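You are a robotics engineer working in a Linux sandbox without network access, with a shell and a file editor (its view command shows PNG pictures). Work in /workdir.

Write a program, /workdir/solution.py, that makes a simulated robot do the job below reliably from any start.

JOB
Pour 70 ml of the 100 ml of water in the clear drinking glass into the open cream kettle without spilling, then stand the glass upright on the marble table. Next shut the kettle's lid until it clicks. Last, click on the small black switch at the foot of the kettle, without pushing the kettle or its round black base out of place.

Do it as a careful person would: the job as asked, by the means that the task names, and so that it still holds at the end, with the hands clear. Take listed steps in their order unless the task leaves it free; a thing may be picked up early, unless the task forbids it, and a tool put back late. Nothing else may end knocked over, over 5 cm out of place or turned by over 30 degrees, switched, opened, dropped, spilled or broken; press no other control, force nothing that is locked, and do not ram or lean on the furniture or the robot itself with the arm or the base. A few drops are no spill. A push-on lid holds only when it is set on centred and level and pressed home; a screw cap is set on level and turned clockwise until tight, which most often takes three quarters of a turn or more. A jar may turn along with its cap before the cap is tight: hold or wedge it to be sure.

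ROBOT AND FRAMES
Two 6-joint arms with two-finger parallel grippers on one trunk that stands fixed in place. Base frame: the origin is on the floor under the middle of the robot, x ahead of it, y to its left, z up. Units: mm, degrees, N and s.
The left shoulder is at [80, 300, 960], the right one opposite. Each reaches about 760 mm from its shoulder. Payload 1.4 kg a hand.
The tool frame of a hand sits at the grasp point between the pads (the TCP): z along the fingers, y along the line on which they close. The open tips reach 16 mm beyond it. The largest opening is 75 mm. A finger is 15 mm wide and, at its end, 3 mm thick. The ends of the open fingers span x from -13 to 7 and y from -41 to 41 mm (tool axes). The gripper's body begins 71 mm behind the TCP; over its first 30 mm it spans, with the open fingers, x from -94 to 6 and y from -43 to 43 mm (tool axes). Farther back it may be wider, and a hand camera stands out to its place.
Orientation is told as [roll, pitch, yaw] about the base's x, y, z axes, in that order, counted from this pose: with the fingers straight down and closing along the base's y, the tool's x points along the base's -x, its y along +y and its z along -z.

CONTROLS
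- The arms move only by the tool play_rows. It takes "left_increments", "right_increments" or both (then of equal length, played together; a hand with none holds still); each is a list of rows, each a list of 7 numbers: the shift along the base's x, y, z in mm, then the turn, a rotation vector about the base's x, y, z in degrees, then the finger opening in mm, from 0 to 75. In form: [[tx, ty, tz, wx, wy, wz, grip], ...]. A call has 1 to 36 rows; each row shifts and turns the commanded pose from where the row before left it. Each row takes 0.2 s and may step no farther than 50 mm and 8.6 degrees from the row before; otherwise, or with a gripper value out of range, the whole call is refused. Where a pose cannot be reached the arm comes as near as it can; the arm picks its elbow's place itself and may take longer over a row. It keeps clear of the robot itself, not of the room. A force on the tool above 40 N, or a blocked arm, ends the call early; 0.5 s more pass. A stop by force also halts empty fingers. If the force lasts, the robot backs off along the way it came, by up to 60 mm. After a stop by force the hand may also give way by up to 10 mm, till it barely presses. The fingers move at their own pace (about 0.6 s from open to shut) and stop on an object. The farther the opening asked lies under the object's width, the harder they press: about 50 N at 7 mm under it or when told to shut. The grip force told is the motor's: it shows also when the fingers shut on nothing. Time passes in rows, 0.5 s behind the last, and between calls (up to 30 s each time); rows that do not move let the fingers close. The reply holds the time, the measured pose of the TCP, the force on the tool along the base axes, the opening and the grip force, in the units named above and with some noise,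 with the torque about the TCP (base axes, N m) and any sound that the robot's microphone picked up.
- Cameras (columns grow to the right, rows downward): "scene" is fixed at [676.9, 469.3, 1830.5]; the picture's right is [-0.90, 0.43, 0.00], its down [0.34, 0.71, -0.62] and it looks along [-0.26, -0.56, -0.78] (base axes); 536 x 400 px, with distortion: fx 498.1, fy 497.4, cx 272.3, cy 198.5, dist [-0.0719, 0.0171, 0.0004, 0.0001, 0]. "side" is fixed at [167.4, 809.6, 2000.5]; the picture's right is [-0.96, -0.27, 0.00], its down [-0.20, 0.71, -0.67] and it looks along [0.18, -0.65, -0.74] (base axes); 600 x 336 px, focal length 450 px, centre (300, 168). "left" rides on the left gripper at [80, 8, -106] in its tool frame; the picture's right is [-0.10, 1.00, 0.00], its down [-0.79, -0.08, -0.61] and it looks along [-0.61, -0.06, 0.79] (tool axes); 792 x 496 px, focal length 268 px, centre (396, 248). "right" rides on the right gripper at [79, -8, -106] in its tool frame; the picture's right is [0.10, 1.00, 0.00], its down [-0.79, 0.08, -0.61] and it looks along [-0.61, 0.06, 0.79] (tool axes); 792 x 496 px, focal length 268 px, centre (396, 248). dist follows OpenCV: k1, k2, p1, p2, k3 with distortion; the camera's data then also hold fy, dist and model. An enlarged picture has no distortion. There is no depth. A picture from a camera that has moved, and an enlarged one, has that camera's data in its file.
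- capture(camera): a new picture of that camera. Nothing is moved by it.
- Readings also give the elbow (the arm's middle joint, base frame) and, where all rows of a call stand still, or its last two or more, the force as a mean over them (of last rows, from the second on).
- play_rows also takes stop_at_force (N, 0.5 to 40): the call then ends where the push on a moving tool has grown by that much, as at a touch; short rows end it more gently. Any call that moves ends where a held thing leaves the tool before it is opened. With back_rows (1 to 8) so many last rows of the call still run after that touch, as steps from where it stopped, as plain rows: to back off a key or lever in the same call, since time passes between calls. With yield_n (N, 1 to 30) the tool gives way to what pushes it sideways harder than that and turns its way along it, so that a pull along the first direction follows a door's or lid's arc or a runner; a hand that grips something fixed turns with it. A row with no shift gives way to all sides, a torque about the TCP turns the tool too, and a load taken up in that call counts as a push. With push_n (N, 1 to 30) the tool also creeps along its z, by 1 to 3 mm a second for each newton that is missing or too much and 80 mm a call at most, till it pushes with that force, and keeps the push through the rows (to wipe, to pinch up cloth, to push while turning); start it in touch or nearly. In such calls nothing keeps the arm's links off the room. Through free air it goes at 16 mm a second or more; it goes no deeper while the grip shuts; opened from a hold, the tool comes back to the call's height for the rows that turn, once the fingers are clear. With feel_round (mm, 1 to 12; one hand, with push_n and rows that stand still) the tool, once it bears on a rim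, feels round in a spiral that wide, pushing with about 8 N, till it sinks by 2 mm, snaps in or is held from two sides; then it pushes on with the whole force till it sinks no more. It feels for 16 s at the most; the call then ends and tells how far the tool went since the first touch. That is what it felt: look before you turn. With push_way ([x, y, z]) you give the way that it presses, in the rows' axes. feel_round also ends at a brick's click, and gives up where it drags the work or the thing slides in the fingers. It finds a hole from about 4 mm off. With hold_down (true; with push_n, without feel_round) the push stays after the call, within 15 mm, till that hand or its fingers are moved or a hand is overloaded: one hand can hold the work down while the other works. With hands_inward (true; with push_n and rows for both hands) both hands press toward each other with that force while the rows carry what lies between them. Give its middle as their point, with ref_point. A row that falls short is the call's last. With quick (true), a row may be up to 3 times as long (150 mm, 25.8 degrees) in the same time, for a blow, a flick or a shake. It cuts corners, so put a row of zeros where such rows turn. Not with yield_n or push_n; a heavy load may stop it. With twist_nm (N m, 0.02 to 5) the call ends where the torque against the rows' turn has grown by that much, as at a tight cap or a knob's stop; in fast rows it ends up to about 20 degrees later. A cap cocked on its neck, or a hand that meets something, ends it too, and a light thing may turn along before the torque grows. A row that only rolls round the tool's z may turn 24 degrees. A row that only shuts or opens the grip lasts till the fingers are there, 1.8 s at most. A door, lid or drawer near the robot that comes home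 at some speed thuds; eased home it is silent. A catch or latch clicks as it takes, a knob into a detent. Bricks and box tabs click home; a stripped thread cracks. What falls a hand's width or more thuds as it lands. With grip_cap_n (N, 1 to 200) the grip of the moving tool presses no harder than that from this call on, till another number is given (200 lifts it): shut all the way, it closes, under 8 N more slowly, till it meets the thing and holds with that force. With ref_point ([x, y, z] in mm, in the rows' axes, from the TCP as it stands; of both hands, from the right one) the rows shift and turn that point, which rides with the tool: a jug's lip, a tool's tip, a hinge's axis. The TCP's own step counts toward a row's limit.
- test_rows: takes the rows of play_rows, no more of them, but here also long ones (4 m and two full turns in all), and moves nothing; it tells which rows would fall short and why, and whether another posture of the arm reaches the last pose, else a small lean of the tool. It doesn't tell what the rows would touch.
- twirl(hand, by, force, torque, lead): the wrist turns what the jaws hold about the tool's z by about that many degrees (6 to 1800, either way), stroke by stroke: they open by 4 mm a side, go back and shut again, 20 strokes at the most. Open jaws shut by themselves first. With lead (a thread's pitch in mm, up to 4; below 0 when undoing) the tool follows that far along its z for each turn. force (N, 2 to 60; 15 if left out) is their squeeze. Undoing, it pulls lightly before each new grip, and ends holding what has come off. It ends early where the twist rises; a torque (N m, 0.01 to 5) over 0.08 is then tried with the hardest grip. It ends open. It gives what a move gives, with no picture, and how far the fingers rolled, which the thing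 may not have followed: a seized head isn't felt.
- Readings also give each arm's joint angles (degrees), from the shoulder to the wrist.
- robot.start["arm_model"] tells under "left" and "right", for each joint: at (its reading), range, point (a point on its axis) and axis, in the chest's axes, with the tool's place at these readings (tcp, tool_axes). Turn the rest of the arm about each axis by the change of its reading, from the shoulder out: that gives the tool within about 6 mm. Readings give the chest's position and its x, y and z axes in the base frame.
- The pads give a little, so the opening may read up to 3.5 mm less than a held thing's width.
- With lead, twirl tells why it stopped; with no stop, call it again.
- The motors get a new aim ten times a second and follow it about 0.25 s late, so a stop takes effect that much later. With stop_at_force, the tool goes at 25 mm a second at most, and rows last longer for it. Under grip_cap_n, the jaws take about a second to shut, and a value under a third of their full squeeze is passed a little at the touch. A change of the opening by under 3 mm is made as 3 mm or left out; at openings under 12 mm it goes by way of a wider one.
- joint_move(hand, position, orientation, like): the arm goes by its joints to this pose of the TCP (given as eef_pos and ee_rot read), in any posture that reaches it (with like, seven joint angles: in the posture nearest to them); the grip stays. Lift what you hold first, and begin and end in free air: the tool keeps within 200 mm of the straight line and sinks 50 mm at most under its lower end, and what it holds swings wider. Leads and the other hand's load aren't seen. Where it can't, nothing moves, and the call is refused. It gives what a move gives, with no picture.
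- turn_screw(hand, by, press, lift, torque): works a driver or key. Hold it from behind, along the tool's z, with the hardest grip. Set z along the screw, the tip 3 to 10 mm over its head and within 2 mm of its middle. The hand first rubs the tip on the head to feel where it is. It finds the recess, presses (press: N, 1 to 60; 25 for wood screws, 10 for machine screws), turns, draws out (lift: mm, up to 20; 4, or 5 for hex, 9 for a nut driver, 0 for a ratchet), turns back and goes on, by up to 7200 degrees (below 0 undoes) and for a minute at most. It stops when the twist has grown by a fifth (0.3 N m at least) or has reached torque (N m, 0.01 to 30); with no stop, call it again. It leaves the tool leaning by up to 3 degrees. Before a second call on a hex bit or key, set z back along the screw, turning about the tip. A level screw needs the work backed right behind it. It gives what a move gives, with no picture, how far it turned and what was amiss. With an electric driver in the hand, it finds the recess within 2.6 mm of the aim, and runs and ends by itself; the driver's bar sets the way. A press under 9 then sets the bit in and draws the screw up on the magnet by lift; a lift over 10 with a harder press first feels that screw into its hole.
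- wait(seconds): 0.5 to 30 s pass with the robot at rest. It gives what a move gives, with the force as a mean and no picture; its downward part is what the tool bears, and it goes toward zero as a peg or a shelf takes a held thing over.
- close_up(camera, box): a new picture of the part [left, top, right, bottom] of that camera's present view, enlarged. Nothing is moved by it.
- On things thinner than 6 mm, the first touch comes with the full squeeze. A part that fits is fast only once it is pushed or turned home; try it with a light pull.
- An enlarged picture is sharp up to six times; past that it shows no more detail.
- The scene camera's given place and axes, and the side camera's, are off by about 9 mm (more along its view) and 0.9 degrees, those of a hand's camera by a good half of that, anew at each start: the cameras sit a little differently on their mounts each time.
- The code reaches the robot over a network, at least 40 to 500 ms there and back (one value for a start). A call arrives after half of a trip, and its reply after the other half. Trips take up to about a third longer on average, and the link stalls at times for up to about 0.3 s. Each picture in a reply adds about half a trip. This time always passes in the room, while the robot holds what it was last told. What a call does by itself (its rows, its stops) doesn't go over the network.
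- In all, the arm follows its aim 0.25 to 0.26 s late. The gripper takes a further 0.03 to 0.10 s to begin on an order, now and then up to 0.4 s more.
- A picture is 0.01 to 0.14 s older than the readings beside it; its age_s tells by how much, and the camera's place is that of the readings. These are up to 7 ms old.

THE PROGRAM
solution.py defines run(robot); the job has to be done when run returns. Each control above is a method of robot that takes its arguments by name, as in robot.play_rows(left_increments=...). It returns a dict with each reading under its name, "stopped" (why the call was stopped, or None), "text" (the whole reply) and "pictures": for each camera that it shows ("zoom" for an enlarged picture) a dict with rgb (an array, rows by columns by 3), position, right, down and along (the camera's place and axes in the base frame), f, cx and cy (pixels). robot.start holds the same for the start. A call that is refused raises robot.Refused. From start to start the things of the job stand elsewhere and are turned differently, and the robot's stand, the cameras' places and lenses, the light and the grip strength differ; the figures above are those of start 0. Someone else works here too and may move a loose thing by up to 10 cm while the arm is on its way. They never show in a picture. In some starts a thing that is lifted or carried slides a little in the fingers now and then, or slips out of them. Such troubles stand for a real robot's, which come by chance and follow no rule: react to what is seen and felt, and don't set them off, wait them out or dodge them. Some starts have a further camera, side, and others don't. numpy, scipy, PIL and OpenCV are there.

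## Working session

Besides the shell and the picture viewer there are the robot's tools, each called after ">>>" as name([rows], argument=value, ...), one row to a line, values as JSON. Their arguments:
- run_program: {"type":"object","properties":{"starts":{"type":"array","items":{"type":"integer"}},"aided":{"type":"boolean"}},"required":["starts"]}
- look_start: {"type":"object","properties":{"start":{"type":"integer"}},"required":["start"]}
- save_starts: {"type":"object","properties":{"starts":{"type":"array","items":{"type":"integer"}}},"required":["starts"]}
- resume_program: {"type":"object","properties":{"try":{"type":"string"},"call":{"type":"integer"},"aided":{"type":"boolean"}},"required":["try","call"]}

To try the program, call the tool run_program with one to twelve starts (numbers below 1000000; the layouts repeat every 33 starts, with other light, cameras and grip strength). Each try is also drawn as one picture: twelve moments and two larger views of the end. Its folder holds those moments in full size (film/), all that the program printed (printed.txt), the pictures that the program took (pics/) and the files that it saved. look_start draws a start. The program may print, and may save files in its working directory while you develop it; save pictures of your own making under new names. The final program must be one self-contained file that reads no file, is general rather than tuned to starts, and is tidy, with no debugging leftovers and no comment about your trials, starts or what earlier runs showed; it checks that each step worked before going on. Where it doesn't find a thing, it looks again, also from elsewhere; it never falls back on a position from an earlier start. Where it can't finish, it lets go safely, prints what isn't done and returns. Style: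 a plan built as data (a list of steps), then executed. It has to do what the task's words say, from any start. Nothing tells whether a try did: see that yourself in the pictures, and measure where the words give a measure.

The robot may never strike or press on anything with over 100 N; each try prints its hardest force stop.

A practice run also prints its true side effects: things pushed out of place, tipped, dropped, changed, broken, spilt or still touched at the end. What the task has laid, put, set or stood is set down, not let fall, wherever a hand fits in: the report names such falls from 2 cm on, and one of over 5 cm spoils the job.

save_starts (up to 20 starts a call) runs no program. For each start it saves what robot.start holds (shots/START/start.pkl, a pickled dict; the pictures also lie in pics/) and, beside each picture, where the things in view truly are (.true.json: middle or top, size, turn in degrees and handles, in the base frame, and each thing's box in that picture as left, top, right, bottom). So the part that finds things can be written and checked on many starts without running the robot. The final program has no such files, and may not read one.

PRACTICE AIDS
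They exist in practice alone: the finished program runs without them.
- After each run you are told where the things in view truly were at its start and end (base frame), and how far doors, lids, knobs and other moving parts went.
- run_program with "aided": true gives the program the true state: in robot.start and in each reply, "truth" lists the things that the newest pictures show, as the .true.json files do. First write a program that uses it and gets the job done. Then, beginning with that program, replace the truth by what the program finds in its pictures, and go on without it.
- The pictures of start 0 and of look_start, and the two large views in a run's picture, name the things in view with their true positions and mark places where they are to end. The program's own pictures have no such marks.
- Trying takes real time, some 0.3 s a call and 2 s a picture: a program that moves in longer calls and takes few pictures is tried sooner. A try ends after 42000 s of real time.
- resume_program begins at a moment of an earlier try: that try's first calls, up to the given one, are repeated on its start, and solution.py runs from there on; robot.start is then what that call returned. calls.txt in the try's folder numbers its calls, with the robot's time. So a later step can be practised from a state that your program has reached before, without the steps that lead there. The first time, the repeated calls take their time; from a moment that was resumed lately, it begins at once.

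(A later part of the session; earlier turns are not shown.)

>>> run_program(starts=[209,213,214,215,223,224])

```text
start 209: the program ran to its end; ended at 163 s after 103 calls; force stops 0; side effects: none; picture: runs/019_start209/film.png
truly, at the start (base frame, mm): table glass middle [545.0, 114.0, 905.0], turned 43.0 degrees; kettle middle [630.0, -63.0, 974.0], turned -90.0 degrees; marble table top [900.0, 200.0, 860.0], turned 90.0 degrees; kettle lid middle [631.0, -85.0, 1132.0], turned to 82.0 degrees (shut 0.0, open 82.0); kettle switch middle [533.0, -87.0, 898.0], turned to 0.0 degrees (shut 0.0, open 14.0); kettle base middle [630.0, -32.0, 871.0], turned -90.0 degrees; toaster browning dial middle [512.0, -430.0, 898.0], turned to 100.0 degrees (shut 0.0, open 250.0); toaster lever middle [621.0, -400.0, 986.0], slid to -0.0 (shut 0.0, open 76.0); toaster middle [652.0, -400.0, 955.0], turned -90.0 degrees; sandwich press plate middle [663.0, 320.0, 953.0], turned to -0.0 degrees (shut 0.0, open 100.0); sandwich press middle [686.0, 320.0, 894.0], turned -90.0 degrees
truly, at the end (base frame, mm): table glass middle [530.0, 98.0, 905.0], turned 36.0 degrees; kettle middle [630.0, -63.0, 974.0], turned -90.0 degrees; marble table top [900.0, 200.0, 860.0], turned 90.0 degrees; kettle lid middle [631.0, -35.0, 1075.0], turned to -0.0 degrees (shut 0.0, open 82.0); kettle switch middle [534.0, -87.0, 889.0], turned to 14.0 degrees (shut 0.0, open 14.0); kettle base middle [630.0, -32.0, 871.0], turned -90.0 degrees; toaster cancel button middle [515.0, -370.0, 898.0], slid to -0.0 (shut 0.0, open 2.0); toaster browning dial middle [512.0, -430.0, 898.0], turned to 100.0 degrees (shut 0.0, open 250.0); sandwich press switch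 middle [549.0, 210.0, 888.0], turned to -7.0 degrees (shut -7.0, open 7.0); toaster lever middle [621.0, -400.0, 986.0], slid to -0.0 (shut 0.0, open 76.0); sandwich press plate middle [663.0, 320.0, 953.0], turned to -0.0 degrees (shut 0.0, open 100.0); toaster middle [652.0, -400.0, 955.0], turned -90.0 degrees; sandwich press middle [686.0, 320.0, 894.0], turned -90.0 degrees
truly, parts that move: kettle lid turns from 0 (shut) to 82 (open) degrees: 82 at the start, -0 to 82 on the way, -0 at the end; kettle switch turns from 0 (shut) to 14 (open) degrees: 0 at the start, 0 to 14 on the way, 14 at the end; toaster browning dial turns from 0 (shut) to 250 (open) degrees: 100 at the start, 100 to 100 on the way, 100 at the end; toaster lever slides from 0 (shut) to 76 (open) mm: -0 at the start, -0 to -0 on the way, -0 at the end; sandwich press plate turns from 0 (shut) to 100 (open) degrees: -0 at the start, -0 to -0 on the way, -0 at the end; sandwich press switch turns from -7 (shut) to 7 (open) degrees: -7 at the start, -7 to -7 on the way, -7 at the end; toaster cancel button slides from 0 (shut) to 2 (open) mm: -0 at the start, -0 to -0 on the way, -0 at the end
Poured 69 ml, going by the glass's water level.
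Done: the water is in the kettle, the lid is latched and the switch is on.

start 213: the program ran to its end; ended at 189 s after 120 calls; force stops 0; side effects: none; picture: runs/019_start213/film.png
truly, at the start (base frame, mm): table glass middle [567.0, 118.0, 905.0], turned 147.0 degrees; kettle middle [630.0, -63.0, 974.0], turned -90.0 degrees; marble table top [900.0, 200.0, 860.0], turned 90.0 degrees; kettle lid middle [631.0, -85.0, 1132.0], turned to 82.0 degrees (shut 0.0, open 82.0); kettle switch middle [533.0, -87.0, 898.0], turned to 0.0 degrees (shut 0.0, open 14.0); kettle base middle [630.0, -32.0, 871.0], turned -90.0 degrees; toaster browning dial middle [512.0, -430.0, 898.0], turned to 100.0 degrees (shut 0.0, open 250.0); toaster lever middle [621.0, -400.0, 986.0], slid to -0.0 (shut 0.0, open 76.0); toaster middle [652.0, -400.0, 955.0], turned -90.0 degrees; sandwich press plate middle [663.0, 320.0, 953.0], turned to -0.0 degrees (shut 0.0, open 100.0); sandwich press middle [686.0, 320.0, 894.0], turned -90.0 degrees
truly, at the end (base frame, mm): table glass middle [522.0, 103.0, 905.0], turned 112.0 degrees; kettle middle [630.0, -63.0, 974.0], turned -90.0 degrees; marble table top [900.0, 200.0, 860.0], turned 90.0 degrees; kettle lid middle [631.0, -35.0, 1075.0], turned to -0.0 degrees (shut 0.0, open 82.0); kettle switch middle [535.0, -87.0, 889.0], turned to 14.0 degrees (shut 0.0, open 14.0); kettle base middle [630.0, -32.0, 871.0], turned -90.0 degrees; toaster cancel button middle [515.0, -370.0, 898.0], slid to -0.0 (shut 0.0, open 2.0); toaster browning dial middle [512.0, -430.0, 898.0], turned to 100.0 degrees (shut 0.0, open 250.0); sandwich press switch middle [549.0, 210.0, 888.0], turned to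 -7.0 degrees (shut -7.0, open 7.0); toaster lever middle [621.0, -400.0, 986.0], slid to -0.0 (shut 0.0, open 76.0); sandwich press plate middle [663.0, 320.0, 953.0], turned to -0.0 degrees (shut 0.0, open 100.0); toaster middle [652.0, -400.0, 955.0], turned -90.0 degrees; sandwich press middle [686.0, 320.0, 894.0], turned -90.0 degrees
truly, parts that move: kettle lid turns from 0 (shut) to 82 (open) degrees: 82 at the start, -0 to 82 on the way, -0 at the end; kettle switch turns from 0 (shut) to 14 (open) degrees: 0 at the start, 0 to 14 on the way, 14 at the end; toaster browning dial turns from 0 (shut) to 250 (open) degrees: 100 at the start, 100 to 100 on the way, 100 at the end; toaster lever slides from 0 (shut) to 76 (open) mm: -0 at the start, -0 to -0 on the way, -0 at the end; sandwich press plate turns from 0 (shut) to 100 (open) degrees: -0 at the start, -0 to -0 on the way, -0 at the end; sandwich press switch turns from -7 (shut) to 7 (open) degrees: -7 at the start, -7 to -7 on the way, -7 at the end; toaster cancel button slides from 0 (shut) to 2 (open) mm: -0 at the start, -0 to -0 on the way, -0 at the end
Poured 71 ml, going by the glass's water level.
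Done: the water is in the kettle, the lid is latched and the switch is on.

start 214: the program ran to its end; ended at 208 s after 104 calls; force stops 0; side effects: none; picture: runs/019_start214/film.png
truly, at the start (base frame, mm): table glass middle [557.0, 136.0, 905.0], turned -77.0 degrees; kettle middle [680.0, -63.0, 974.0], turned -90.0 degrees; marble table top [950.0, 200.0, 860.0], turned 90.0 degrees; kettle lid middle [681.0, -85.0, 1132.0], turned to 82.0 degrees (shut 0.0, open 82.0); kettle switch middle [583.0, -87.0, 898.0], turned to 0.0 degrees (shut 0.0, open 14.0); kettle base middle [680.0, -32.0, 871.0], turned -90.0 degrees; toaster browning dial middle [562.0, -430.0, 898.0], turned to 100.0 degrees (shut 0.0, open 250.0); toaster lever middle [671.0, -400.0, 986.0], slid to -0.0 (shut 0.0, open 76.0); sandwich press plate middle [713.0, 320.0, 953.0], turned to -0.0 degrees (shut 0.0, open 100.0); toaster middle [702.0, -400.0, 955.0], turned -90.0 degrees; sandwich press middle [736.0, 320.0, 894.0], turned -90.0 degrees
truly, at the end (base frame, mm): table glass middle [578.0, 108.0, 905.0], turned -82.0 degrees; kettle middle [680.0, -63.0, 974.0], turned -90.0 degrees; marble table top [950.0, 200.0, 860.0], turned 90.0 degrees; kettle lid middle [681.0, -35.0, 1075.0], turned to -0.0 degrees (shut 0.0, open 82.0); kettle switch middle [585.0, -87.0, 889.0], turned to 14.0 degrees (shut 0.0, open 14.0); kettle base middle [680.0, -32.0, 871.0], turned -90.0 degrees; toaster cancel button middle [565.0, -370.0, 898.0], slid to -0.0 (shut 0.0, open 2.0); toaster browning dial middle [562.0, -430.0, 898.0], turned to 100.0 degrees (shut 0.0, open 250.0); sandwich press switch middle [599.0, 210.0, 888.0], turned to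 -7.0 degrees (shut -7.0, open 7.0); toaster lever middle [671.0, -400.0, 986.0], slid to -0.0 (shut 0.0, open 76.0); toaster middle [702.0, -400.0, 955.0], turned -90.0 degrees; sandwich press plate middle [713.0, 320.0, 953.0], turned to -0.0 degrees (shut 0.0, open 100.0)
truly, parts that move: kettle lid turns from 0 (shut) to 82 (open) degrees: 82 at the start, -0 to 82 on the way, -0 at the end; kettle switch turns from 0 (shut) to 14 (open) degrees: 0 at the start, 0 to 14 on the way, 14 at the end; toaster browning dial turns from 0 (shut) to 250 (open) degrees: 100 at the start, 100 to 100 on the way, 100 at the end; toaster lever slides from 0 (shut) to 76 (open) mm: -0 at the start, -0 to -0 on the way, -0 at the end; sandwich press plate turns from 0 (shut) to 100 (open) degrees: -0 at the start, -0 to -0 on the way, -0 at the end; sandwich press switch turns from -7 (shut) to 7 (open) degrees: -7 at the start, -7 to -7 on the way, -7 at the end; toaster cancel button slides from 0 (shut) to 2 (open) mm: -0 at the start, -0 to -0 on the way, -0 at the end
Poured 69 ml, going by the glass's water level.
Done: the water is in the kettle, the lid is latched and the switch is on.

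start 215: the program ran to its end; ended at 178 s after 104 calls; force stops 0; side effects: none; picture: runs/019_start215/film.png
truly, at the start (base frame, mm): table glass middle [603.0, 114.0, 905.0], turned 118.0 degrees; kettle middle [680.0, -63.0, 974.0], turned -90.0 degrees; marble table top [950.0, 200.0, 860.0], turned 90.0 degrees; kettle lid middle [681.0, -85.0, 1132.0], turned to 82.0 degrees (shut 0.0, open 82.0); kettle switch middle [583.0, -87.0, 898.0], turned to 0.0 degrees (shut 0.0, open 14.0); kettle base middle [680.0, -32.0, 871.0], turned -90.0 degrees; toaster browning dial middle [562.0, -430.0, 898.0], turned to 100.0 degrees (shut 0.0, open 250.0); toaster lever middle [671.0, -400.0, 986.0], slid to -0.0 (shut 0.0, open 76.0); sandwich press plate middle [713.0, 320.0, 953.0], turned to -0.0 degrees (shut 0.0, open 100.0); toaster middle [702.0, -400.0, 955.0], turned -90.0 degrees; sandwich press middle [736.0, 320.0, 894.0], turned -90.0 degrees
truly, at the end (base frame, mm): table glass middle [578.0, 104.0, 905.0], turned 121.0 degrees; kettle middle [680.0, -63.0, 974.0], turned -90.0 degrees; marble table top [950.0, 200.0, 860.0], turned 90.0 degrees; kettle lid middle [681.0, -35.0, 1075.0], turned to -0.0 degrees (shut 0.0, open 82.0); kettle switch middle [584.0, -87.0, 889.0], turned to 14.0 degrees (shut 0.0, open 14.0); kettle base middle [680.0, -32.0, 871.0], turned -90.0 degrees; toaster cancel button middle [565.0, -370.0, 898.0], slid to -0.0 (shut 0.0, open 2.0); toaster browning dial middle [562.0, -430.0, 898.0], turned to 100.0 degrees (shut 0.0, open 250.0); sandwich press switch middle [599.0, 210.0, 888.0], turned to -7.0 degrees (shut -7.0, open 7.0); toaster lever middle [671.0, -400.0, 986.0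], slid to -0.0 (shut 0.0, open 76.0); sandwich press plate middle [713.0, 320.0, 953.0], turned to -0.0 degrees (shut 0.0, open 100.0); toaster middle [702.0, -400.0, 955.0], turned -90.0 degrees; sandwich press middle [736.0, 320.0, 894.0], turned -90.0 degrees
truly, parts that move: kettle lid turns from 0 (shut) to 82 (open) degrees: 82 at the start, -0 to 82 on the way, -0 at the end; kettle switch turns from 0 (shut) to 14 (open) degrees: 0 at the start, 0 to 14 on the way, 14 at the end; toaster browning dial turns from 0 (shut) to 250 (open) degrees: 100 at the start, 100 to 100 on the way, 100 at the end; toaster lever slides from 0 (shut) to 76 (open) mm: -0 at the start, -0 to -0 on the way, -0 at the end; sandwich press plate turns from 0 (shut) to 100 (open) degrees: -0 at the start, -0 to -0 on the way, -0 at the end; sandwich press switch turns from -7 (shut) to 7 (open) degrees: -7 at the start, -7 to -7 on the way, -7 at the end; toaster cancel button slides from 0 (shut) to 2 (open) mm: -0 at the start, -0 to -0 on the way, -0 at the end
Poured 69 ml, going by the glass's water level.
Done: the water is in the kettle, the lid is latched and the switch is on.

start 223: the program ran to its end; ended at 208 s after 104 calls; force stops 0; side effects: none; picture: runs/019_start223/film.png
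truly, at the start (base frame, mm): table glass middle [546.0, 60.0, 905.0], turned 30.0 degrees; kettle middle [630.0, -113.0, 974.0], turned -90.0 degrees; marble table top [900.0, 150.0, 860.0], turned 90.0 degrees; kettle lid middle [631.0, -135.0, 1132.0], turned to 82.0 degrees (shut 0.0, open 82.0); kettle switch middle [533.0, -137.0, 898.0], turned to 0.0 degrees (shut 0.0, open 14.0); kettle base middle [630.0, -82.0, 871.0], turned -90.0 degrees; toaster browning dial middle [512.0, -480.0, 898.0], turned to 100.0 degrees (shut 0.0, open 250.0); sandwich press switch middle [549.0, 160.0, 888.0], turned to -7.0 degrees (shut -7.0, open 7.0); toaster lever middle [621.0, -450.0, 986.0], slid to -0.0 (shut 0.0, open 76.0); toaster middle [652.0, -450.0, 955.0], turned -90.0 degrees; sandwich press plate middle [663.0, 270.0, 953.0], turned to -0.0 degrees (shut 0.0, open 100.0); sandwich press middle [686.0, 270.0, 894.0], turned -90.0 degrees
truly, at the end (base frame, mm): table glass middle [525.0, 50.0, 905.0], turned 25.0 degrees; kettle middle [630.0, -113.0, 974.0], turned -90.0 degrees; marble table top [900.0, 150.0, 860.0], turned 90.0 degrees; kettle lid middle [631.0, -85.0, 1075.0], turned to -0.0 degrees (shut 0.0, open 82.0); kettle switch middle [534.0, -137.0, 889.0], turned to 14.0 degrees (shut 0.0, open 14.0); kettle base middle [630.0, -82.0, 871.0], turned -90.0 degrees; toaster cancel button middle [515.0, -420.0, 898.0], slid to -0.0 (shut 0.0, open 2.0); toaster browning dial middle [512.0, -480.0, 898.0], turned to 100.0 degrees (shut 0.0, open 250.0); sandwich press switch middle [549.0, 160.0, 888.0], turned to -7.0 degrees (shut -7.0, open 7.0); toaster lever middle [621.0, -450.0, 986.0], slid to -0.0 (shut 0.0, open 76.0); sandwich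 press plate middle [663.0, 270.0, 953.0], turned to -0.0 degrees (shut 0.0, open 100.0); toaster middle [652.0, -450.0, 955.0], turned -90.0 degrees; sandwich press middle [686.0, 270.0, 894.0], turned -90.0 degrees
truly, parts that move: kettle lid turns from 0 (shut) to 82 (open) degrees: 82 at the start, -0 to 82 on the way, -0 at the end; kettle switch turns from 0 (shut) to 14 (open) degrees: 0 at the start, 0 to 14 on the way, 14 at the end; toaster browning dial turns from 0 (shut) to 250 (open) degrees: 100 at the start, 100 to 100 on the way, 100 at the end; sandwich press switch turns from -7 (shut) to 7 (open) degrees: -7 at the start, -7 to -7 on the way, -7 at the end; toaster lever slides from 0 (shut) to 76 (open) mm: -0 at the start, -0 to -0 on the way, -0 at the end; sandwich press plate turns from 0 (shut) to 100 (open) degrees: -0 at the start, -0 to -0 on the way, -0 at the end; toaster cancel button slides from 0 (shut) to 2 (open) mm: -0 at the start, -0 to -0 on the way, -0 at the end
Poured 72 ml, going by the glass's water level.
Done: the water is in the kettle, the lid is latched and the switch is on.

start 224: the program ran to its end; ended at 218 s after 103 calls; force stops 0; side effects: none; picture: runs/019_start224/film.png
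truly, at the start (base frame, mm): table glass middle [510.0, 63.0, 905.0], turned 142.0 degrees; kettle middle [630.0, -113.0, 974.0], turned -90.0 degrees; marble table top [900.0, 150.0, 860.0], turned 90.0 degrees; kettle lid middle [631.0, -135.0, 1132.0], turned to 82.0 degrees (shut 0.0, open 82.0); kettle switch middle [533.0, -137.0, 898.0], turned to 0.0 degrees (shut 0.0, open 14.0); kettle base middle [630.0, -82.0, 871.0], turned -90.0 degrees; toaster cancel button middle [515.0, -420.0, 898.0], slid to -0.0 (shut 0.0, open 2.0); toaster browning dial middle [512.0, -480.0, 898.0], turned to 100.0 degrees (shut 0.0, open 250.0); sandwich press switch middle [549.0, 160.0, 888.0], turned to -7.0 degrees (shut -7.0, open 7.0); toaster lever middle [621.0, -450.0, 986.0], slid to -0.0 (shut 0.0, open 76.0); toaster middle [652.0, -450.0, 955.0], turned -90.0 degrees; sandwich press plate middle [663.0, 270.0, 953.0], turned to -0.0 degrees (shut 0.0, open 100.0); sandwich press middle [686.0, 270.0, 894.0], turned -90.0 degrees
truly, at the end (base frame, mm): table glass middle [524.0, 54.0, 905.0], turned 144.0 degrees; kettle middle [630.0, -113.0, 974.0], turned -90.0 degrees; marble table top [900.0, 150.0, 860.0], turned 90.0 degrees; kettle lid middle [631.0, -85.0, 1075.0], turned to -0.0 degrees (shut 0.0, open 82.0); kettle switch middle [534.0, -137.0, 889.0], turned to 14.0 degrees (shut 0.0, open 14.0); kettle base middle [630.0, -82.0, 871.0], turned -90.0 degrees; toaster cancel button middle [515.0, -420.0, 898.0], slid to -0.0 (shut 0.0, open 2.0); toaster browning dial middle [512.0, -480.0, 898.0], turned to 100.0 degrees (shut 0.0, open 250.0); sandwich press switch middle [549.0, 160.0, 888.0], turned to -7.0 degrees (shut -7.0, open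 7.0); toaster lever middle [621.0, -450.0, 986.0], slid to -0.0 (shut 0.0, open 76.0); sandwich press plate middle [663.0, 270.0, 953.0], turned to -0.0 degrees (shut 0.0, open 100.0); toaster middle [652.0, -450.0, 955.0], turned -90.0 degrees; sandwich press middle [686.0, 270.0, 894.0], turned -90.0 degrees
truly, parts that move: kettle lid turns from 0 (shut) to 82 (open) degrees: 82 at the start, -0 to 82 on the way, -0 at the end; kettle switch turns from 0 (shut) to 14 (open) degrees: 0 at the start, 0 to 14 on the way, 14 at the end; toaster cancel button slides from 0 (shut) to 2 (open) mm: -0 at the start, -0 to -0 on the way, -0 at the end; toaster browning dial turns from 0 (shut) to 250 (open) degrees: 100 at the start, 100 to 100 on the way, 100 at the end; sandwich press switch turns from -7 (shut) to 7 (open) degrees: -7 at the start, -7 to -7 on the way, -7 at the end; toaster lever slides from 0 (shut) to 76 (open) mm: -0 at the start, -0 to -0 on the way, -0 at the end; sandwich press plate turns from 0 (shut) to 100 (open) degrees: -0 at the start, -0 to -0 on the way, -0 at the end
Poured 72 ml, going by the glass's water level.
Done: the water is in the kettle, the lid is latched and the switch is on.
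```

```bash
cmp /workdir/solution.py /workdir/dev/final_v1.py && echo same; ls /workdir/runs | tail -7
```

```text
same
018_start161
019_start209
019_start213
019_start214
019_start215
019_start223
019_start224
```

View /workdir/runs/019_start213/film.png

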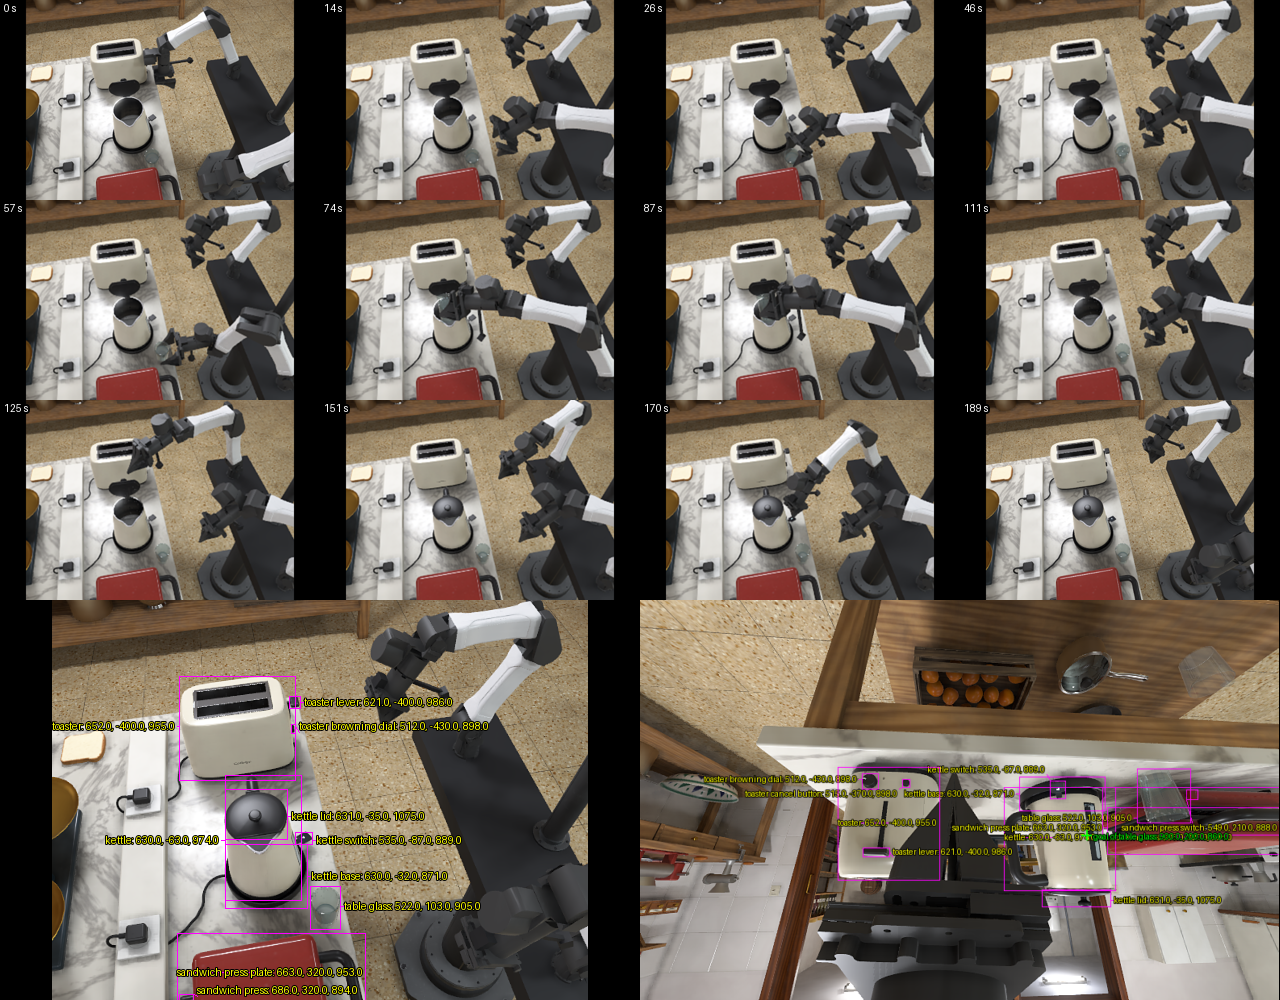

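>>> run_program(starts=[228,230,200,202,232,243])

```text
start 228: the program ran to its end; ended at 283 s after 175 calls; force stops 0; side effects: none; picture: runs/020_start228/film.png
truly, at the start (base frame, mm): table glass middle [590.0, 121.0, 905.0], turned 93.0 degrees; kettle middle [630.0, -63.0, 974.0], turned -90.0 degrees; marble table top [900.0, 200.0, 860.0], turned 90.0 degrees; kettle lid middle [631.0, -85.0, 1132.0], turned to 82.0 degrees (shut 0.0, open 82.0); kettle switch middle [533.0, -87.0, 898.0], turned to 0.0 degrees (shut 0.0, open 14.0); kettle base middle [630.0, -32.0, 871.0], turned -90.0 degrees; toaster browning dial middle [512.0, -430.0, 898.0], turned to 100.0 degrees (shut 0.0, open 250.0); toaster lever middle [621.0, -400.0, 986.0], slid to -0.0 (shut 0.0, open 76.0); toaster middle [652.0, -400.0, 955.0], turned -90.0 degrees; sandwich press plate middle [663.0, 320.0, 953.0], turned to -0.0 degrees (shut 0.0, open 100.0); sandwich press middle [686.0, 320.0, 894.0], turned -90.0 degrees
truly, at the end (base frame, mm): table glass middle [525.0, 100.0, 905.0], turned 73.0 degrees; kettle middle [630.0, -63.0, 974.0], turned -90.0 degrees; marble table top [900.0, 200.0, 860.0], turned 90.0 degrees; kettle lid middle [631.0, -35.0, 1075.0], turned to -0.0 degrees (shut 0.0, open 82.0); kettle switch middle [534.0, -87.0, 889.0], turned to 14.0 degrees (shut 0.0, open 14.0); kettle base middle [630.0, -32.0, 871.0], turned -90.0 degrees; toaster cancel button middle [515.0, -370.0, 898.0], slid to -0.0 (shut 0.0, open 2.0); toaster browning dial middle [512.0, -430.0, 898.0], turned to 100.0 degrees (shut 0.0, open 250.0); sandwich press switch middle [549.0, 210.0, 888.0], turned to -7.0 degrees (shut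 -7.0, open 7.0); toaster lever middle [621.0, -400.0, 986.0], slid to -0.0 (shut 0.0, open 76.0); sandwich press plate middle [663.0, 320.0, 953.0], turned to -0.0 degrees (shut 0.0, open 100.0); toaster middle [652.0, -400.0, 955.0], turned -90.0 degrees; sandwich press middle [686.0, 320.0, 894.0], turned -90.0 degrees
truly, parts that move: kettle lid turns from 0 (shut) to 82 (open) degrees: 82 at the start, -0 to 82 on the way, -0 at the end; kettle switch turns from 0 (shut) to 14 (open) degrees: 0 at the start, 0 to 14 on the way, 14 at the end; toaster browning dial turns from 0 (shut) to 250 (open) degrees: 100 at the start, 100 to 100 on the way, 100 at the end; toaster lever slides from 0 (shut) to 76 (open) mm: -0 at the start, -0 to -0 on the way, -0 at the end; sandwich press plate turns from 0 (shut) to 100 (open) degrees: -0 at the start, -0 to -0 on the way, -0 at the end; sandwich press switch turns from -7 (shut) to 7 (open) degrees: -7 at the start, -7 to -7 on the way, -7 at the end; toaster cancel button slides from 0 (shut) to 2 (open) mm: -0 at the start, -0 to -0 on the way, -0 at the end
Trouble in 'check the water': 6 ml are still missing.
Poured 72 ml, going by the glass's water level.
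Done: the water is in the kettle, the lid is latched and the switch is on.

start 230: the program ran to its end; ended at 206 s after 131 calls; force stops 0; side effects: none; picture: runs/020_start230/film.png
truly, at the start (base frame, mm): table glass middle [583.0, 111.0, 905.0], turned 5.0 degrees; kettle middle [630.0, -63.0, 974.0], turned -90.0 degrees; marble table top [900.0, 200.0, 860.0], turned 90.0 degrees; kettle lid middle [631.0, -85.0, 1132.0], turned to 82.0 degrees (shut 0.0, open 82.0); kettle switch middle [533.0, -87.0, 898.0], turned to 0.0 degrees (shut 0.0, open 14.0); kettle base middle [630.0, -32.0, 871.0], turned -90.0 degrees; toaster lever middle [621.0, -400.0, 986.0], slid to -0.0 (shut 0.0, open 76.0); toaster middle [652.0, -400.0, 955.0], turned -90.0 degrees; sandwich press plate middle [663.0, 320.0, 953.0], turned to -0.0 degrees (shut 0.0, open 100.0); sandwich press middle [686.0, 320.0, 894.0], turned -90.0 degrees
truly, at the end (base frame, mm): table glass middle [524.0, 100.0, 905.0], turned -30.0 degrees; kettle middle [630.0, -63.0, 974.0], turned -90.0 degrees; marble table top [900.0, 200.0, 860.0], turned 90.0 degrees; kettle lid middle [631.0, -35.0, 1075.0], turned to -0.0 degrees (shut 0.0, open 82.0); kettle switch middle [534.0, -87.0, 889.0], turned to 14.0 degrees (shut 0.0, open 14.0); kettle base middle [630.0, -32.0, 871.0], turned -90.0 degrees; toaster cancel button middle [515.0, -370.0, 898.0], slid to -0.0 (shut 0.0, open 2.0); toaster browning dial middle [512.0, -430.0, 898.0], turned to 100.0 degrees (shut 0.0, open 250.0); sandwich press switch middle [549.0, 210.0, 888.0], turned to -7.0 degrees (shut -7.0, open 7.0); toaster lever middle [621.0, -400.0, 986.0], slid to -0.0 (shut 0.0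, open 76.0); sandwich press plate middle [663.0, 320.0, 953.0], turned to -0.0 degrees (shut 0.0, open 100.0); toaster middle [652.0, -400.0, 955.0], turned -90.0 degrees; sandwich press middle [686.0, 320.0, 894.0], turned -90.0 degrees
truly, parts that move: kettle lid turns from 0 (shut) to 82 (open) degrees: 82 at the start, -0 to 82 on the way, -0 at the end; kettle switch turns from 0 (shut) to 14 (open) degrees: 0 at the start, 0 to 14 on the way, 14 at the end; toaster lever slides from 0 (shut) to 76 (open) mm: -0 at the start, -0 to -0 on the way, -0 at the end; sandwich press plate turns from 0 (shut) to 100 (open) degrees: -0 at the start, -0 to -0 on the way, -0 at the end; sandwich press switch turns from -7 (shut) to 7 (open) degrees: -7 at the start, -7 to -7 on the way, -7 at the end; toaster cancel button slides from 0 (shut) to 2 (open) mm: -0 at the start, -0 to -0 on the way, -0 at the end; toaster browning dial turns from 0 (shut) to 250 (open) degrees: 100 at the start, 100 to 100 on the way, 100 at the end
Poured 69 ml, going by the glass's water level.
Done: the water is in the kettle, the lid is latched and the switch is on.

start 200: the program ran to its end; ended at 210 s after 123 calls; force stops 0; side effects: none; picture: runs/020_start200/film.png
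truly, at the start (base frame, mm): table glass middle [627.0, 120.0, 905.0], turned -104.0 degrees; kettle middle [630.0, -63.0, 974.0], turned -90.0 degrees; marble table top [900.0, 200.0, 860.0], turned 90.0 degrees; kettle lid middle [631.0, -85.0, 1132.0], turned to 82.0 degrees (shut 0.0, open 82.0); kettle switch middle [533.0, -87.0, 898.0], turned to 0.0 degrees (shut 0.0, open 14.0); kettle base middle [630.0, -32.0, 871.0], turned -90.0 degrees; toaster browning dial middle [512.0, -430.0, 898.0], turned to 100.0 degrees (shut 0.0, open 250.0); toaster lever middle [621.0, -400.0, 986.0], slid to -0.0 (shut 0.0, open 76.0); toaster middle [652.0, -400.0, 955.0], turned -90.0 degrees; sandwich press plate middle [663.0, 320.0, 953.0], turned to -0.0 degrees (shut 0.0, open 100.0); sandwich press middle [686.0, 320.0, 894.0], turned -90.0 degrees
truly, at the end (base frame, mm): table glass middle [528.0, 100.0, 905.0], turned -108.0 degrees; kettle middle [630.0, -63.0, 974.0], turned -90.0 degrees; marble table top [900.0, 200.0, 860.0], turned 90.0 degrees; kettle lid middle [631.0, -35.0, 1075.0], turned to -0.0 degrees (shut 0.0, open 82.0); kettle switch middle [534.0, -87.0, 889.0], turned to 14.0 degrees (shut 0.0, open 14.0); kettle base middle [630.0, -32.0, 871.0], turned -90.0 degrees; toaster cancel button middle [515.0, -370.0, 898.0], slid to -0.0 (shut 0.0, open 2.0); toaster browning dial middle [512.0, -430.0, 898.0], turned to 100.0 degrees (shut 0.0, open 250.0); sandwich press switch middle [549.0, 210.0, 888.0], turned to -7.0 degrees (shut -7.0, open 7.0); toaster lever middle [621.0, -400.0, 986.0], slid to -0.0 (shut 0.0, open 76.0); sandwich press plate middle [663.0, 320.0, 953.0], turned to -0.0 degrees (shut 0.0, open 100.0); toaster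 middle [652.0, -400.0, 955.0], turned -90.0 degrees; sandwich press middle [686.0, 320.0, 894.0], turned -90.0 degrees
truly, parts that move: kettle lid turns from 0 (shut) to 82 (open) degrees: 82 at the start, -0 to 82 on the way, -0 at the end; kettle switch turns from 0 (shut) to 14 (open) degrees: 0 at the start, 0 to 14 on the way, 14 at the end; toaster browning dial turns from 0 (shut) to 250 (open) degrees: 100 at the start, 100 to 100 on the way, 100 at the end; toaster lever slides from 0 (shut) to 76 (open) mm: -0 at the start, -0 to -0 on the way, -0 at the end; sandwich press plate turns from 0 (shut) to 100 (open) degrees: -0 at the start, -0 to -0 on the way, -0 at the end; sandwich press switch turns from -7 (shut) to 7 (open) degrees: -7 at the start, -7 to -7 on the way, -7 at the end; toaster cancel button slides from 0 (shut) to 2 (open) mm: -0 at the start, -0 to -0 on the way, -0 at the end
Poured 66 ml, going by the glass's water level.
Done: the water is in the kettle, the lid is latched and the switch is on.

start 202: the program ran to its end; ended at 206 s after 126 calls; force stops 0; side effects: none; picture: runs/020_start202/film.png
truly, at the start (base frame, mm): table glass middle [528.0, 159.0, 905.0], turned -178.0 degrees; kettle middle [580.0, -13.0, 974.0], turned -90.0 degrees; marble table top [850.0, 250.0, 860.0], turned 90.0 degrees; kettle lid middle [581.0, -35.0, 1132.0], turned to 82.0 degrees (shut 0.0, open 82.0); kettle switch middle [483.0, -37.0, 898.0], turned to 0.0 degrees (shut 0.0, open 14.0); kettle base middle [580.0, 18.0, 871.0], turned -90.0 degrees; toaster browning dial middle [462.0, -380.0, 898.0], turned to 100.0 degrees (shut 0.0, open 250.0); sandwich press switch middle [499.0, 260.0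, 888.0], turned to -7.0 degrees (shut -7.0, open 7.0); toaster lever middle [571.0, -350.0, 986.0], slid to -0.0 (shut 0.0, open 76.0); toaster middle [602.0, -350.0, 955.0], turned -90.0 degrees; sandwich press plate middle [613.0, 370.0, 953.0], turned to -0.0 degrees (shut 0.0, open 100.0); sandwich press middle [636.0, 370.0, 894.0], turned -90.0 degrees
truly, at the end (base frame, mm): table glass middle [476.0, 152.0, 905.0], turned 178.0 degrees; kettle middle [580.0, -13.0, 974.0], turned -90.0 degrees; marble table top [850.0, 250.0, 860.0], turned 90.0 degrees; kettle lid middle [581.0, 15.0, 1075.0], turned to -0.0 degrees (shut 0.0, open 82.0); kettle switch middle [484.0, -37.0, 889.0], turned to 14.0 degrees (shut 0.0, open 14.0); kettle base middle [580.0, 18.0, 871.0], turned -90.0 degrees; toaster cancel button middle [465.0, -320.0, 898.0], slid to -0.0 (shut 0.0, open 2.0); toaster browning dial middle [462.0, -380.0, 898.0], turned to 100.0 degrees (shut 0.0, open 250.0); sandwich press switch middle [499.0, 260.0, 888.0], turned to -7.0 degrees (shut -7.0, open 7.0); toaster lever middle [571.0, -350.0, 986.0], slid to -0.0 (shut 0.0, open 76.0); toaster middle [602.0, -350.0, 955.0], turned -90.0 degrees; sandwich press plate middle [613.0, 370.0, 953.0], turned to -0.0 degrees (shut 0.0, open 100.0); sandwich press middle [636.0, 370.0, 894.0], turned -90.0 degrees
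truly, parts that move: kettle lid turns from 0 (shut) to 82 (open) degrees: 82 at the start, -0 to 82 on the way, -0 at the end; kettle switch turns from 0 (shut) to 14 (open) degrees: 0 at the start, 0 to 14 on the way, 14 at the end; toaster browning dial turns from 0 (shut) to 250 (open) degrees: 100 at the start, 100 to 100 on the way, 100 at the end; sandwich press switch turns from -7 (shut) to 7 (open) degrees: -7 at the start, -7 to -7 on the way, -7 at the end; toaster lever slides from 0 (shut) to 76 (open) mm: -0 at the start, -0 to -0 on the way, -0 at the end; sandwich press plate turns from 0 (shut) to 100 (open) degrees: -0 at the start, -0 to -0 on the way, -0 at the end; toaster cancel button slides from 0 (shut) to 2 (open) mm: -0 at the start, -0 to -0 on the way, -0 at the end
Poured 76 ml, going by the glass's water level.
Done: the water is in the kettle, the lid is latched and the switch is on.

start 232: the program ran to its end; ended at 193 s after 104 calls; force stops 0; side effects: none; picture: runs/020_start232/film.png
truly, at the start (base frame, mm): table glass middle [559.0, 67.0, 905.0], turned -97.0 degrees; kettle middle [680.0, -113.0, 974.0], turned -90.0 degrees; marble table top [950.0, 150.0, 860.0], turned 90.0 degrees; kettle lid middle [681.0, -135.0, 1132.0], turned to 82.0 degrees (shut 0.0, open 82.0); kettle switch middle [583.0, -137.0, 898.0], turned to 0.0 degrees (shut 0.0, open 14.0); kettle base middle [680.0, -82.0, 871.0], turned -90.0 degrees; toaster cancel button middle [565.0, -420.0, 898.0], slid to -0.0 (shut 0.0, open 2.0); toaster browning dial middle [562.0, -480.0, 898.0], turned to 100.0 degrees (shut 0.0, open 250.0); sandwich press switch middle [599.0, 160.0, 888.0], turned to -7.0 degrees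 (shut -7.0, open 7.0); sandwich press plate middle [713.0, 270.0, 953.0], turned to -0.0 degrees (shut 0.0, open 100.0); toaster lever middle [671.0, -450.0, 986.0], slid to -0.0 (shut 0.0, open 76.0); sandwich press middle [736.0, 270.0, 894.0], turned -90.0 degrees; toaster middle [702.0, -450.0, 955.0], turned -90.0 degrees; blender speed dial middle [577.0, 700.0, 945.0], turned to 0.0 degrees (shut 0.0, open 120.0)
truly, at the end (base frame, mm): table glass middle [579.0, 46.0, 905.0], turned -92.0 degrees; kettle middle [680.0, -113.0, 974.0], turned -90.0 degrees; marble table top [950.0, 150.0, 860.0], turned 90.0 degrees; kettle lid middle [681.0, -85.0, 1075.0], turned to -0.0 degrees (shut 0.0, open 82.0); kettle switch middle [584.0, -137.0, 889.0], turned to 14.0 degrees (shut 0.0, open 14.0); kettle base middle [680.0, -82.0, 871.0], turned -90.0 degrees; toaster cancel button middle [565.0, -420.0, 898.0], slid to -0.0 (shut 0.0, open 2.0); toaster browning dial middle [562.0, -480.0, 898.0], turned to 100.0 degrees (shut 0.0, open 250.0); sandwich press switch middle [599.0, 160.0, 888.0], turned to -7.0 degrees (shut -7.0, open 7.0); toaster lever middle [671.0, -450.0, 986.0], slid to -0.0 (shut 0.0, open 76.0); sandwich press plate middle [713.0, 270.0, 953.0], turned to -0.0 degrees (shut 0.0, open 100.0); toaster middle [702.0, -450.0, 955.0], turned -90.0 degrees; sandwich press middle [736.0, 270.0, 894.0], turned -90.0 degrees
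truly, parts that move: kettle lid turns from 0 (shut) to 82 (open) degrees: 82 at the start, -0 to 82 on the way, -0 at the end; kettle switch turns from 0 (shut) to 14 (open) degrees: 0 at the start, 0 to 14 on the way, 14 at the end; toaster cancel button slides from 0 (shut) to 2 (open) mm: -0 at the start, -0 to -0 on the way, -0 at the end; toaster browning dial turns from 0 (shut) to 250 (open) degrees: 100 at the start, 100 to 100 on the way, 100 at the end; sandwich press switch turns from -7 (shut) to 7 (open) degrees: -7 at the start, -7 to -7 on the way, -7 at the end; sandwich press plate turns from 0 (shut) to 100 (open) degrees: -0 at the start, -0 to -0 on the way, -0 at the end; toaster lever slides from 0 (shut) to 76 (open) mm: -0 at the start, -0 to -0 on the way, -0 at the end; blender speed dial turns from 0 (shut) to 120 (open) degrees: 0 at the start, 0 to 0 on the way, 0 at the end
Poured 70 ml, going by the glass's water level.
Done: the water is in the kettle, the lid is latched and the switch is on.

start 243: the program ran to its end; ended at 163 s after 105 calls; force stops 0; side effects: none; picture: runs/020_start243/film.png
truly, at the start (base frame, mm): table glass middle [503.0, 159.0, 905.0], turned -173.0 degrees; kettle middle [630.0, -13.0, 974.0], turned -90.0 degrees; marble table top [900.0, 250.0, 860.0], turned 90.0 degrees; kettle lid middle [631.0, -35.0, 1132.0], turned to 82.0 degrees (shut 0.0, open 82.0); kettle switch middle [533.0, -37.0, 898.0], turned to 0.0 degrees (shut 0.0, open 14.0); kettle base middle [630.0, 18.0, 871.0], turned -90.0 degrees; toaster browning dial middle [512.0, -380.0, 898.0], turned to 100.0 degrees (shut 0.0, open 250.0); sandwich press switch middle [549.0, 260.0, 888.0],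 turned to -7.0 degrees (shut -7.0, open 7.0); toaster lever middle [621.0, -350.0, 986.0], slid to -0.0 (shut 0.0, open 76.0); toaster middle [652.0, -350.0, 955.0], turned -90.0 degrees; sandwich press plate middle [663.0, 370.0, 953.0], turned to -0.0 degrees (shut 0.0, open 100.0); sandwich press middle [686.0, 370.0, 894.0], turned -90.0 degrees
truly, at the end (base frame, mm): table glass middle [527.0, 158.0, 905.0], turned -175.0 degrees; kettle middle [630.0, -13.0, 974.0], turned -90.0 degrees; marble table top [900.0, 250.0, 860.0], turned 90.0 degrees; kettle lid middle [631.0, 15.0, 1075.0], turned to -0.0 degrees (shut 0.0, open 82.0); kettle switch middle [534.0, -37.0, 889.0], turned to 14.0 degrees (shut 0.0, open 14.0); kettle base middle [630.0, 18.0, 871.0], turned -90.0 degrees; toaster cancel button middle [515.0, -320.0, 898.0], slid to -0.0 (shut 0.0, open 2.0); toaster browning dial middle [512.0, -380.0, 898.0], turned to 100.0 degrees (shut 0.0, open 250.0); sandwich press switch middle [549.0, 260.0, 888.0], turned to -7.0 degrees (shut -7.0, open 7.0); toaster lever middle [621.0, -350.0, 986.0], slid to -0.0 (shut 0.0, open 76.0); toaster middle [652.0, -350.0, 955.0], turned -90.0 degrees; sandwich press plate middle [663.0, 370.0, 953.0], turned to -0.0 degrees (shut 0.0, open 100.0); sandwich press middle [686.0, 370.0, 894.0], turned -90.0 degrees
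truly, parts that move: kettle lid turns from 0 (shut) to 82 (open) degrees: 82 at the start, -0 to 82 on the way, -0 at the end; kettle switch turns from 0 (shut) to 14 (open) degrees: 0 at the start, 0 to 14 on the way, 14 at the end; toaster browning dial turns from 0 (shut) to 250 (open) degrees: 100 at the start, 100 to 100 on the way, 100 at the end; sandwich press switch turns from -7 (shut) to 7 (open) degrees: -7 at the start, -7 to -7 on the way, -7 at the end; toaster lever slides from 0 (shut) to 76 (open) mm: -0 at the start, -0 to -0 on the way, -0 at the end; sandwich press plate turns from 0 (shut) to 100 (open) degrees: -0 at the start, -0 to -0 on the way, -0 at the end; toaster cancel button slides from 0 (shut) to 2 (open) mm: -0 at the start, -0 to -0 on the way, -0 at the end
Poured 71 ml, going by the glass's water level.
Done: the water is in the kettle, the lid is latched and the switch is on.
```

```bash
cd /workdir/runs; cmp /workdir/solution.py 020_start243/solution.py && echo same file; ls 020_start202 020_start202/film; sed -n 20,34p 020_start202/calls.txt | cut -c1-260; cat 020_start202/pics/$(ls 020_start202/pics | grep zoom.json | head -1)
```

```text
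same file
020_start202:
calls.txt
film
film.png
pics
printed.txt
solution.py

020_start202/film:
00_0s.png
01_15s.png
02_27s.png
03_48s.png
04_60s.png
05_79s.png
06_94s.png
07_119s.png
08_135s.png
09_160s.png
10_179s.png
11_206s.png
20 28.8 s play_rows
21 28.9 s capture
22 29.2 s close_up
23 30.5 s play_rows
24 31.6 s play_rows
25 34.2 s play_rows
26 36.7 s play_rows
27 37.8 s play_rows
28 40.6 s play_rows
29 40.8 s capture
30 42.0 s close_up
31 43.7 s play_rows
32 44.8 s play_rows
33 47.9 s play_rows
34 49.0 s play_rows
{"position": [304.9, 168.8, 1022.4], "right": [0.0491, 0.9931, 0.1068], "down": [0.0942, -0.111, 0.9894], "along": [0.9944, -0.0384, -0.0989], "f": 777.7, "cx": 430.8, "cy": 574.3, "age_s": 0.044}
```

```bash
cd /workdir/runs; python3 - <<'E'
from PIL import Image, ImageDraw
import glob
ds=sorted(glob.glob('019_*'))+sorted(glob.glob('020_*'))
S=Image.new('RGB',(4*402,3*300))
for i,d in enumerate(ds):
    f=sorted(glob.glob(d+'/film/*'))[-1]; m=Image.open(f).convert('RGB').resize((402,300)); ImageDraw.Draw(m).text((4,4),d,fill='yellow'); S.paste(m,((i%4)*402,(i//4)*300))
S.save('/tmp/v/a.png')
E
```

```text
(no output)
```

View /tmp/v/a.png

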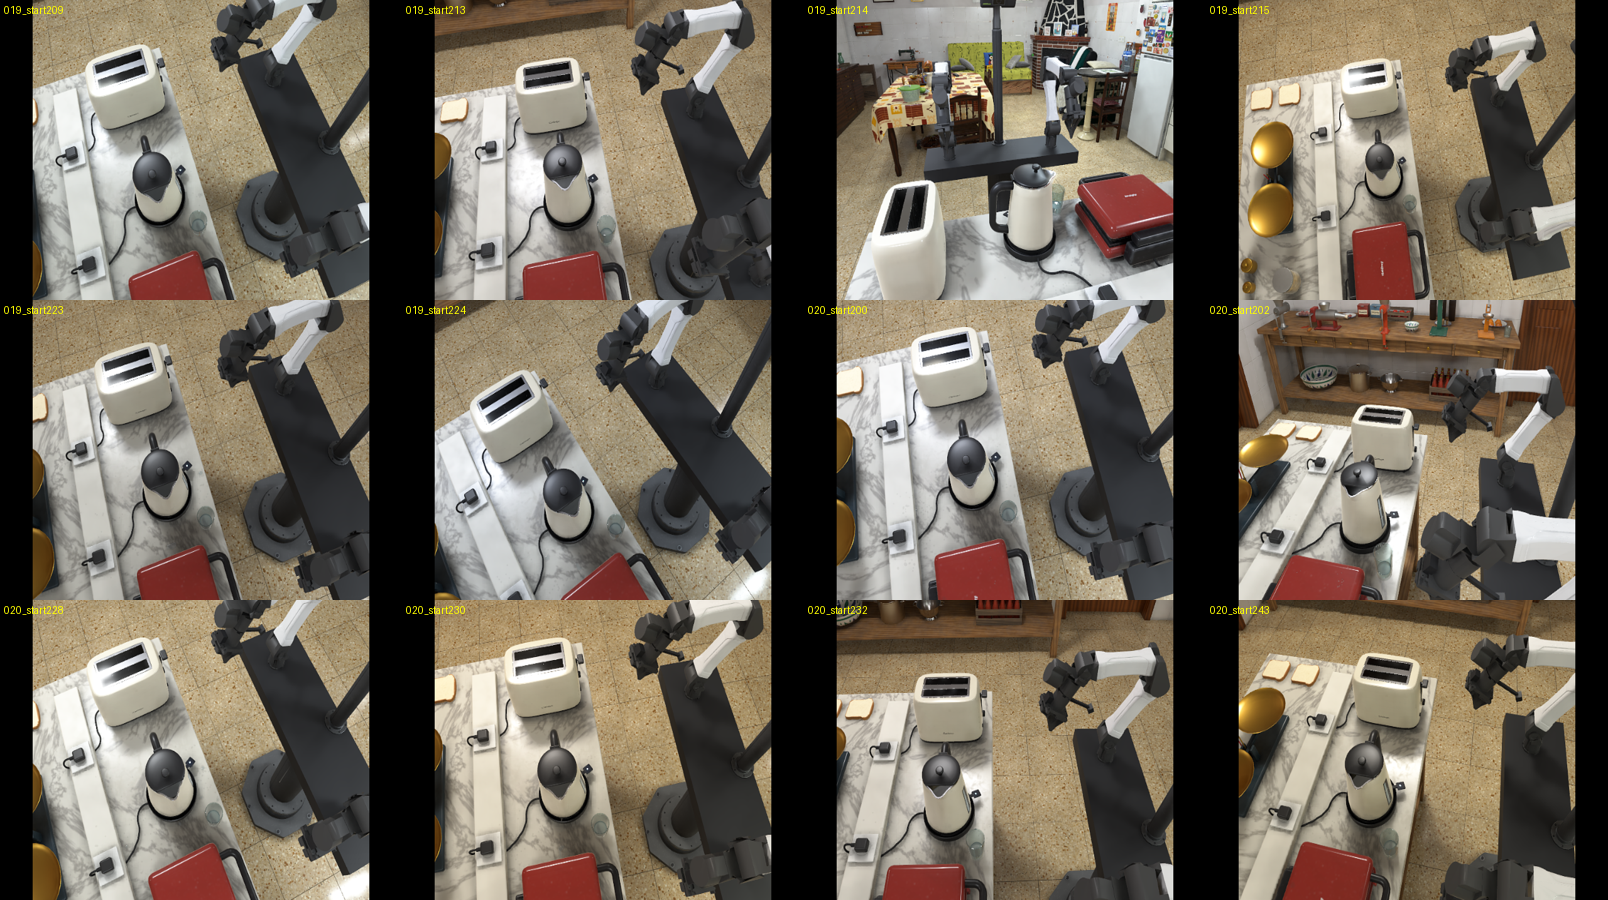

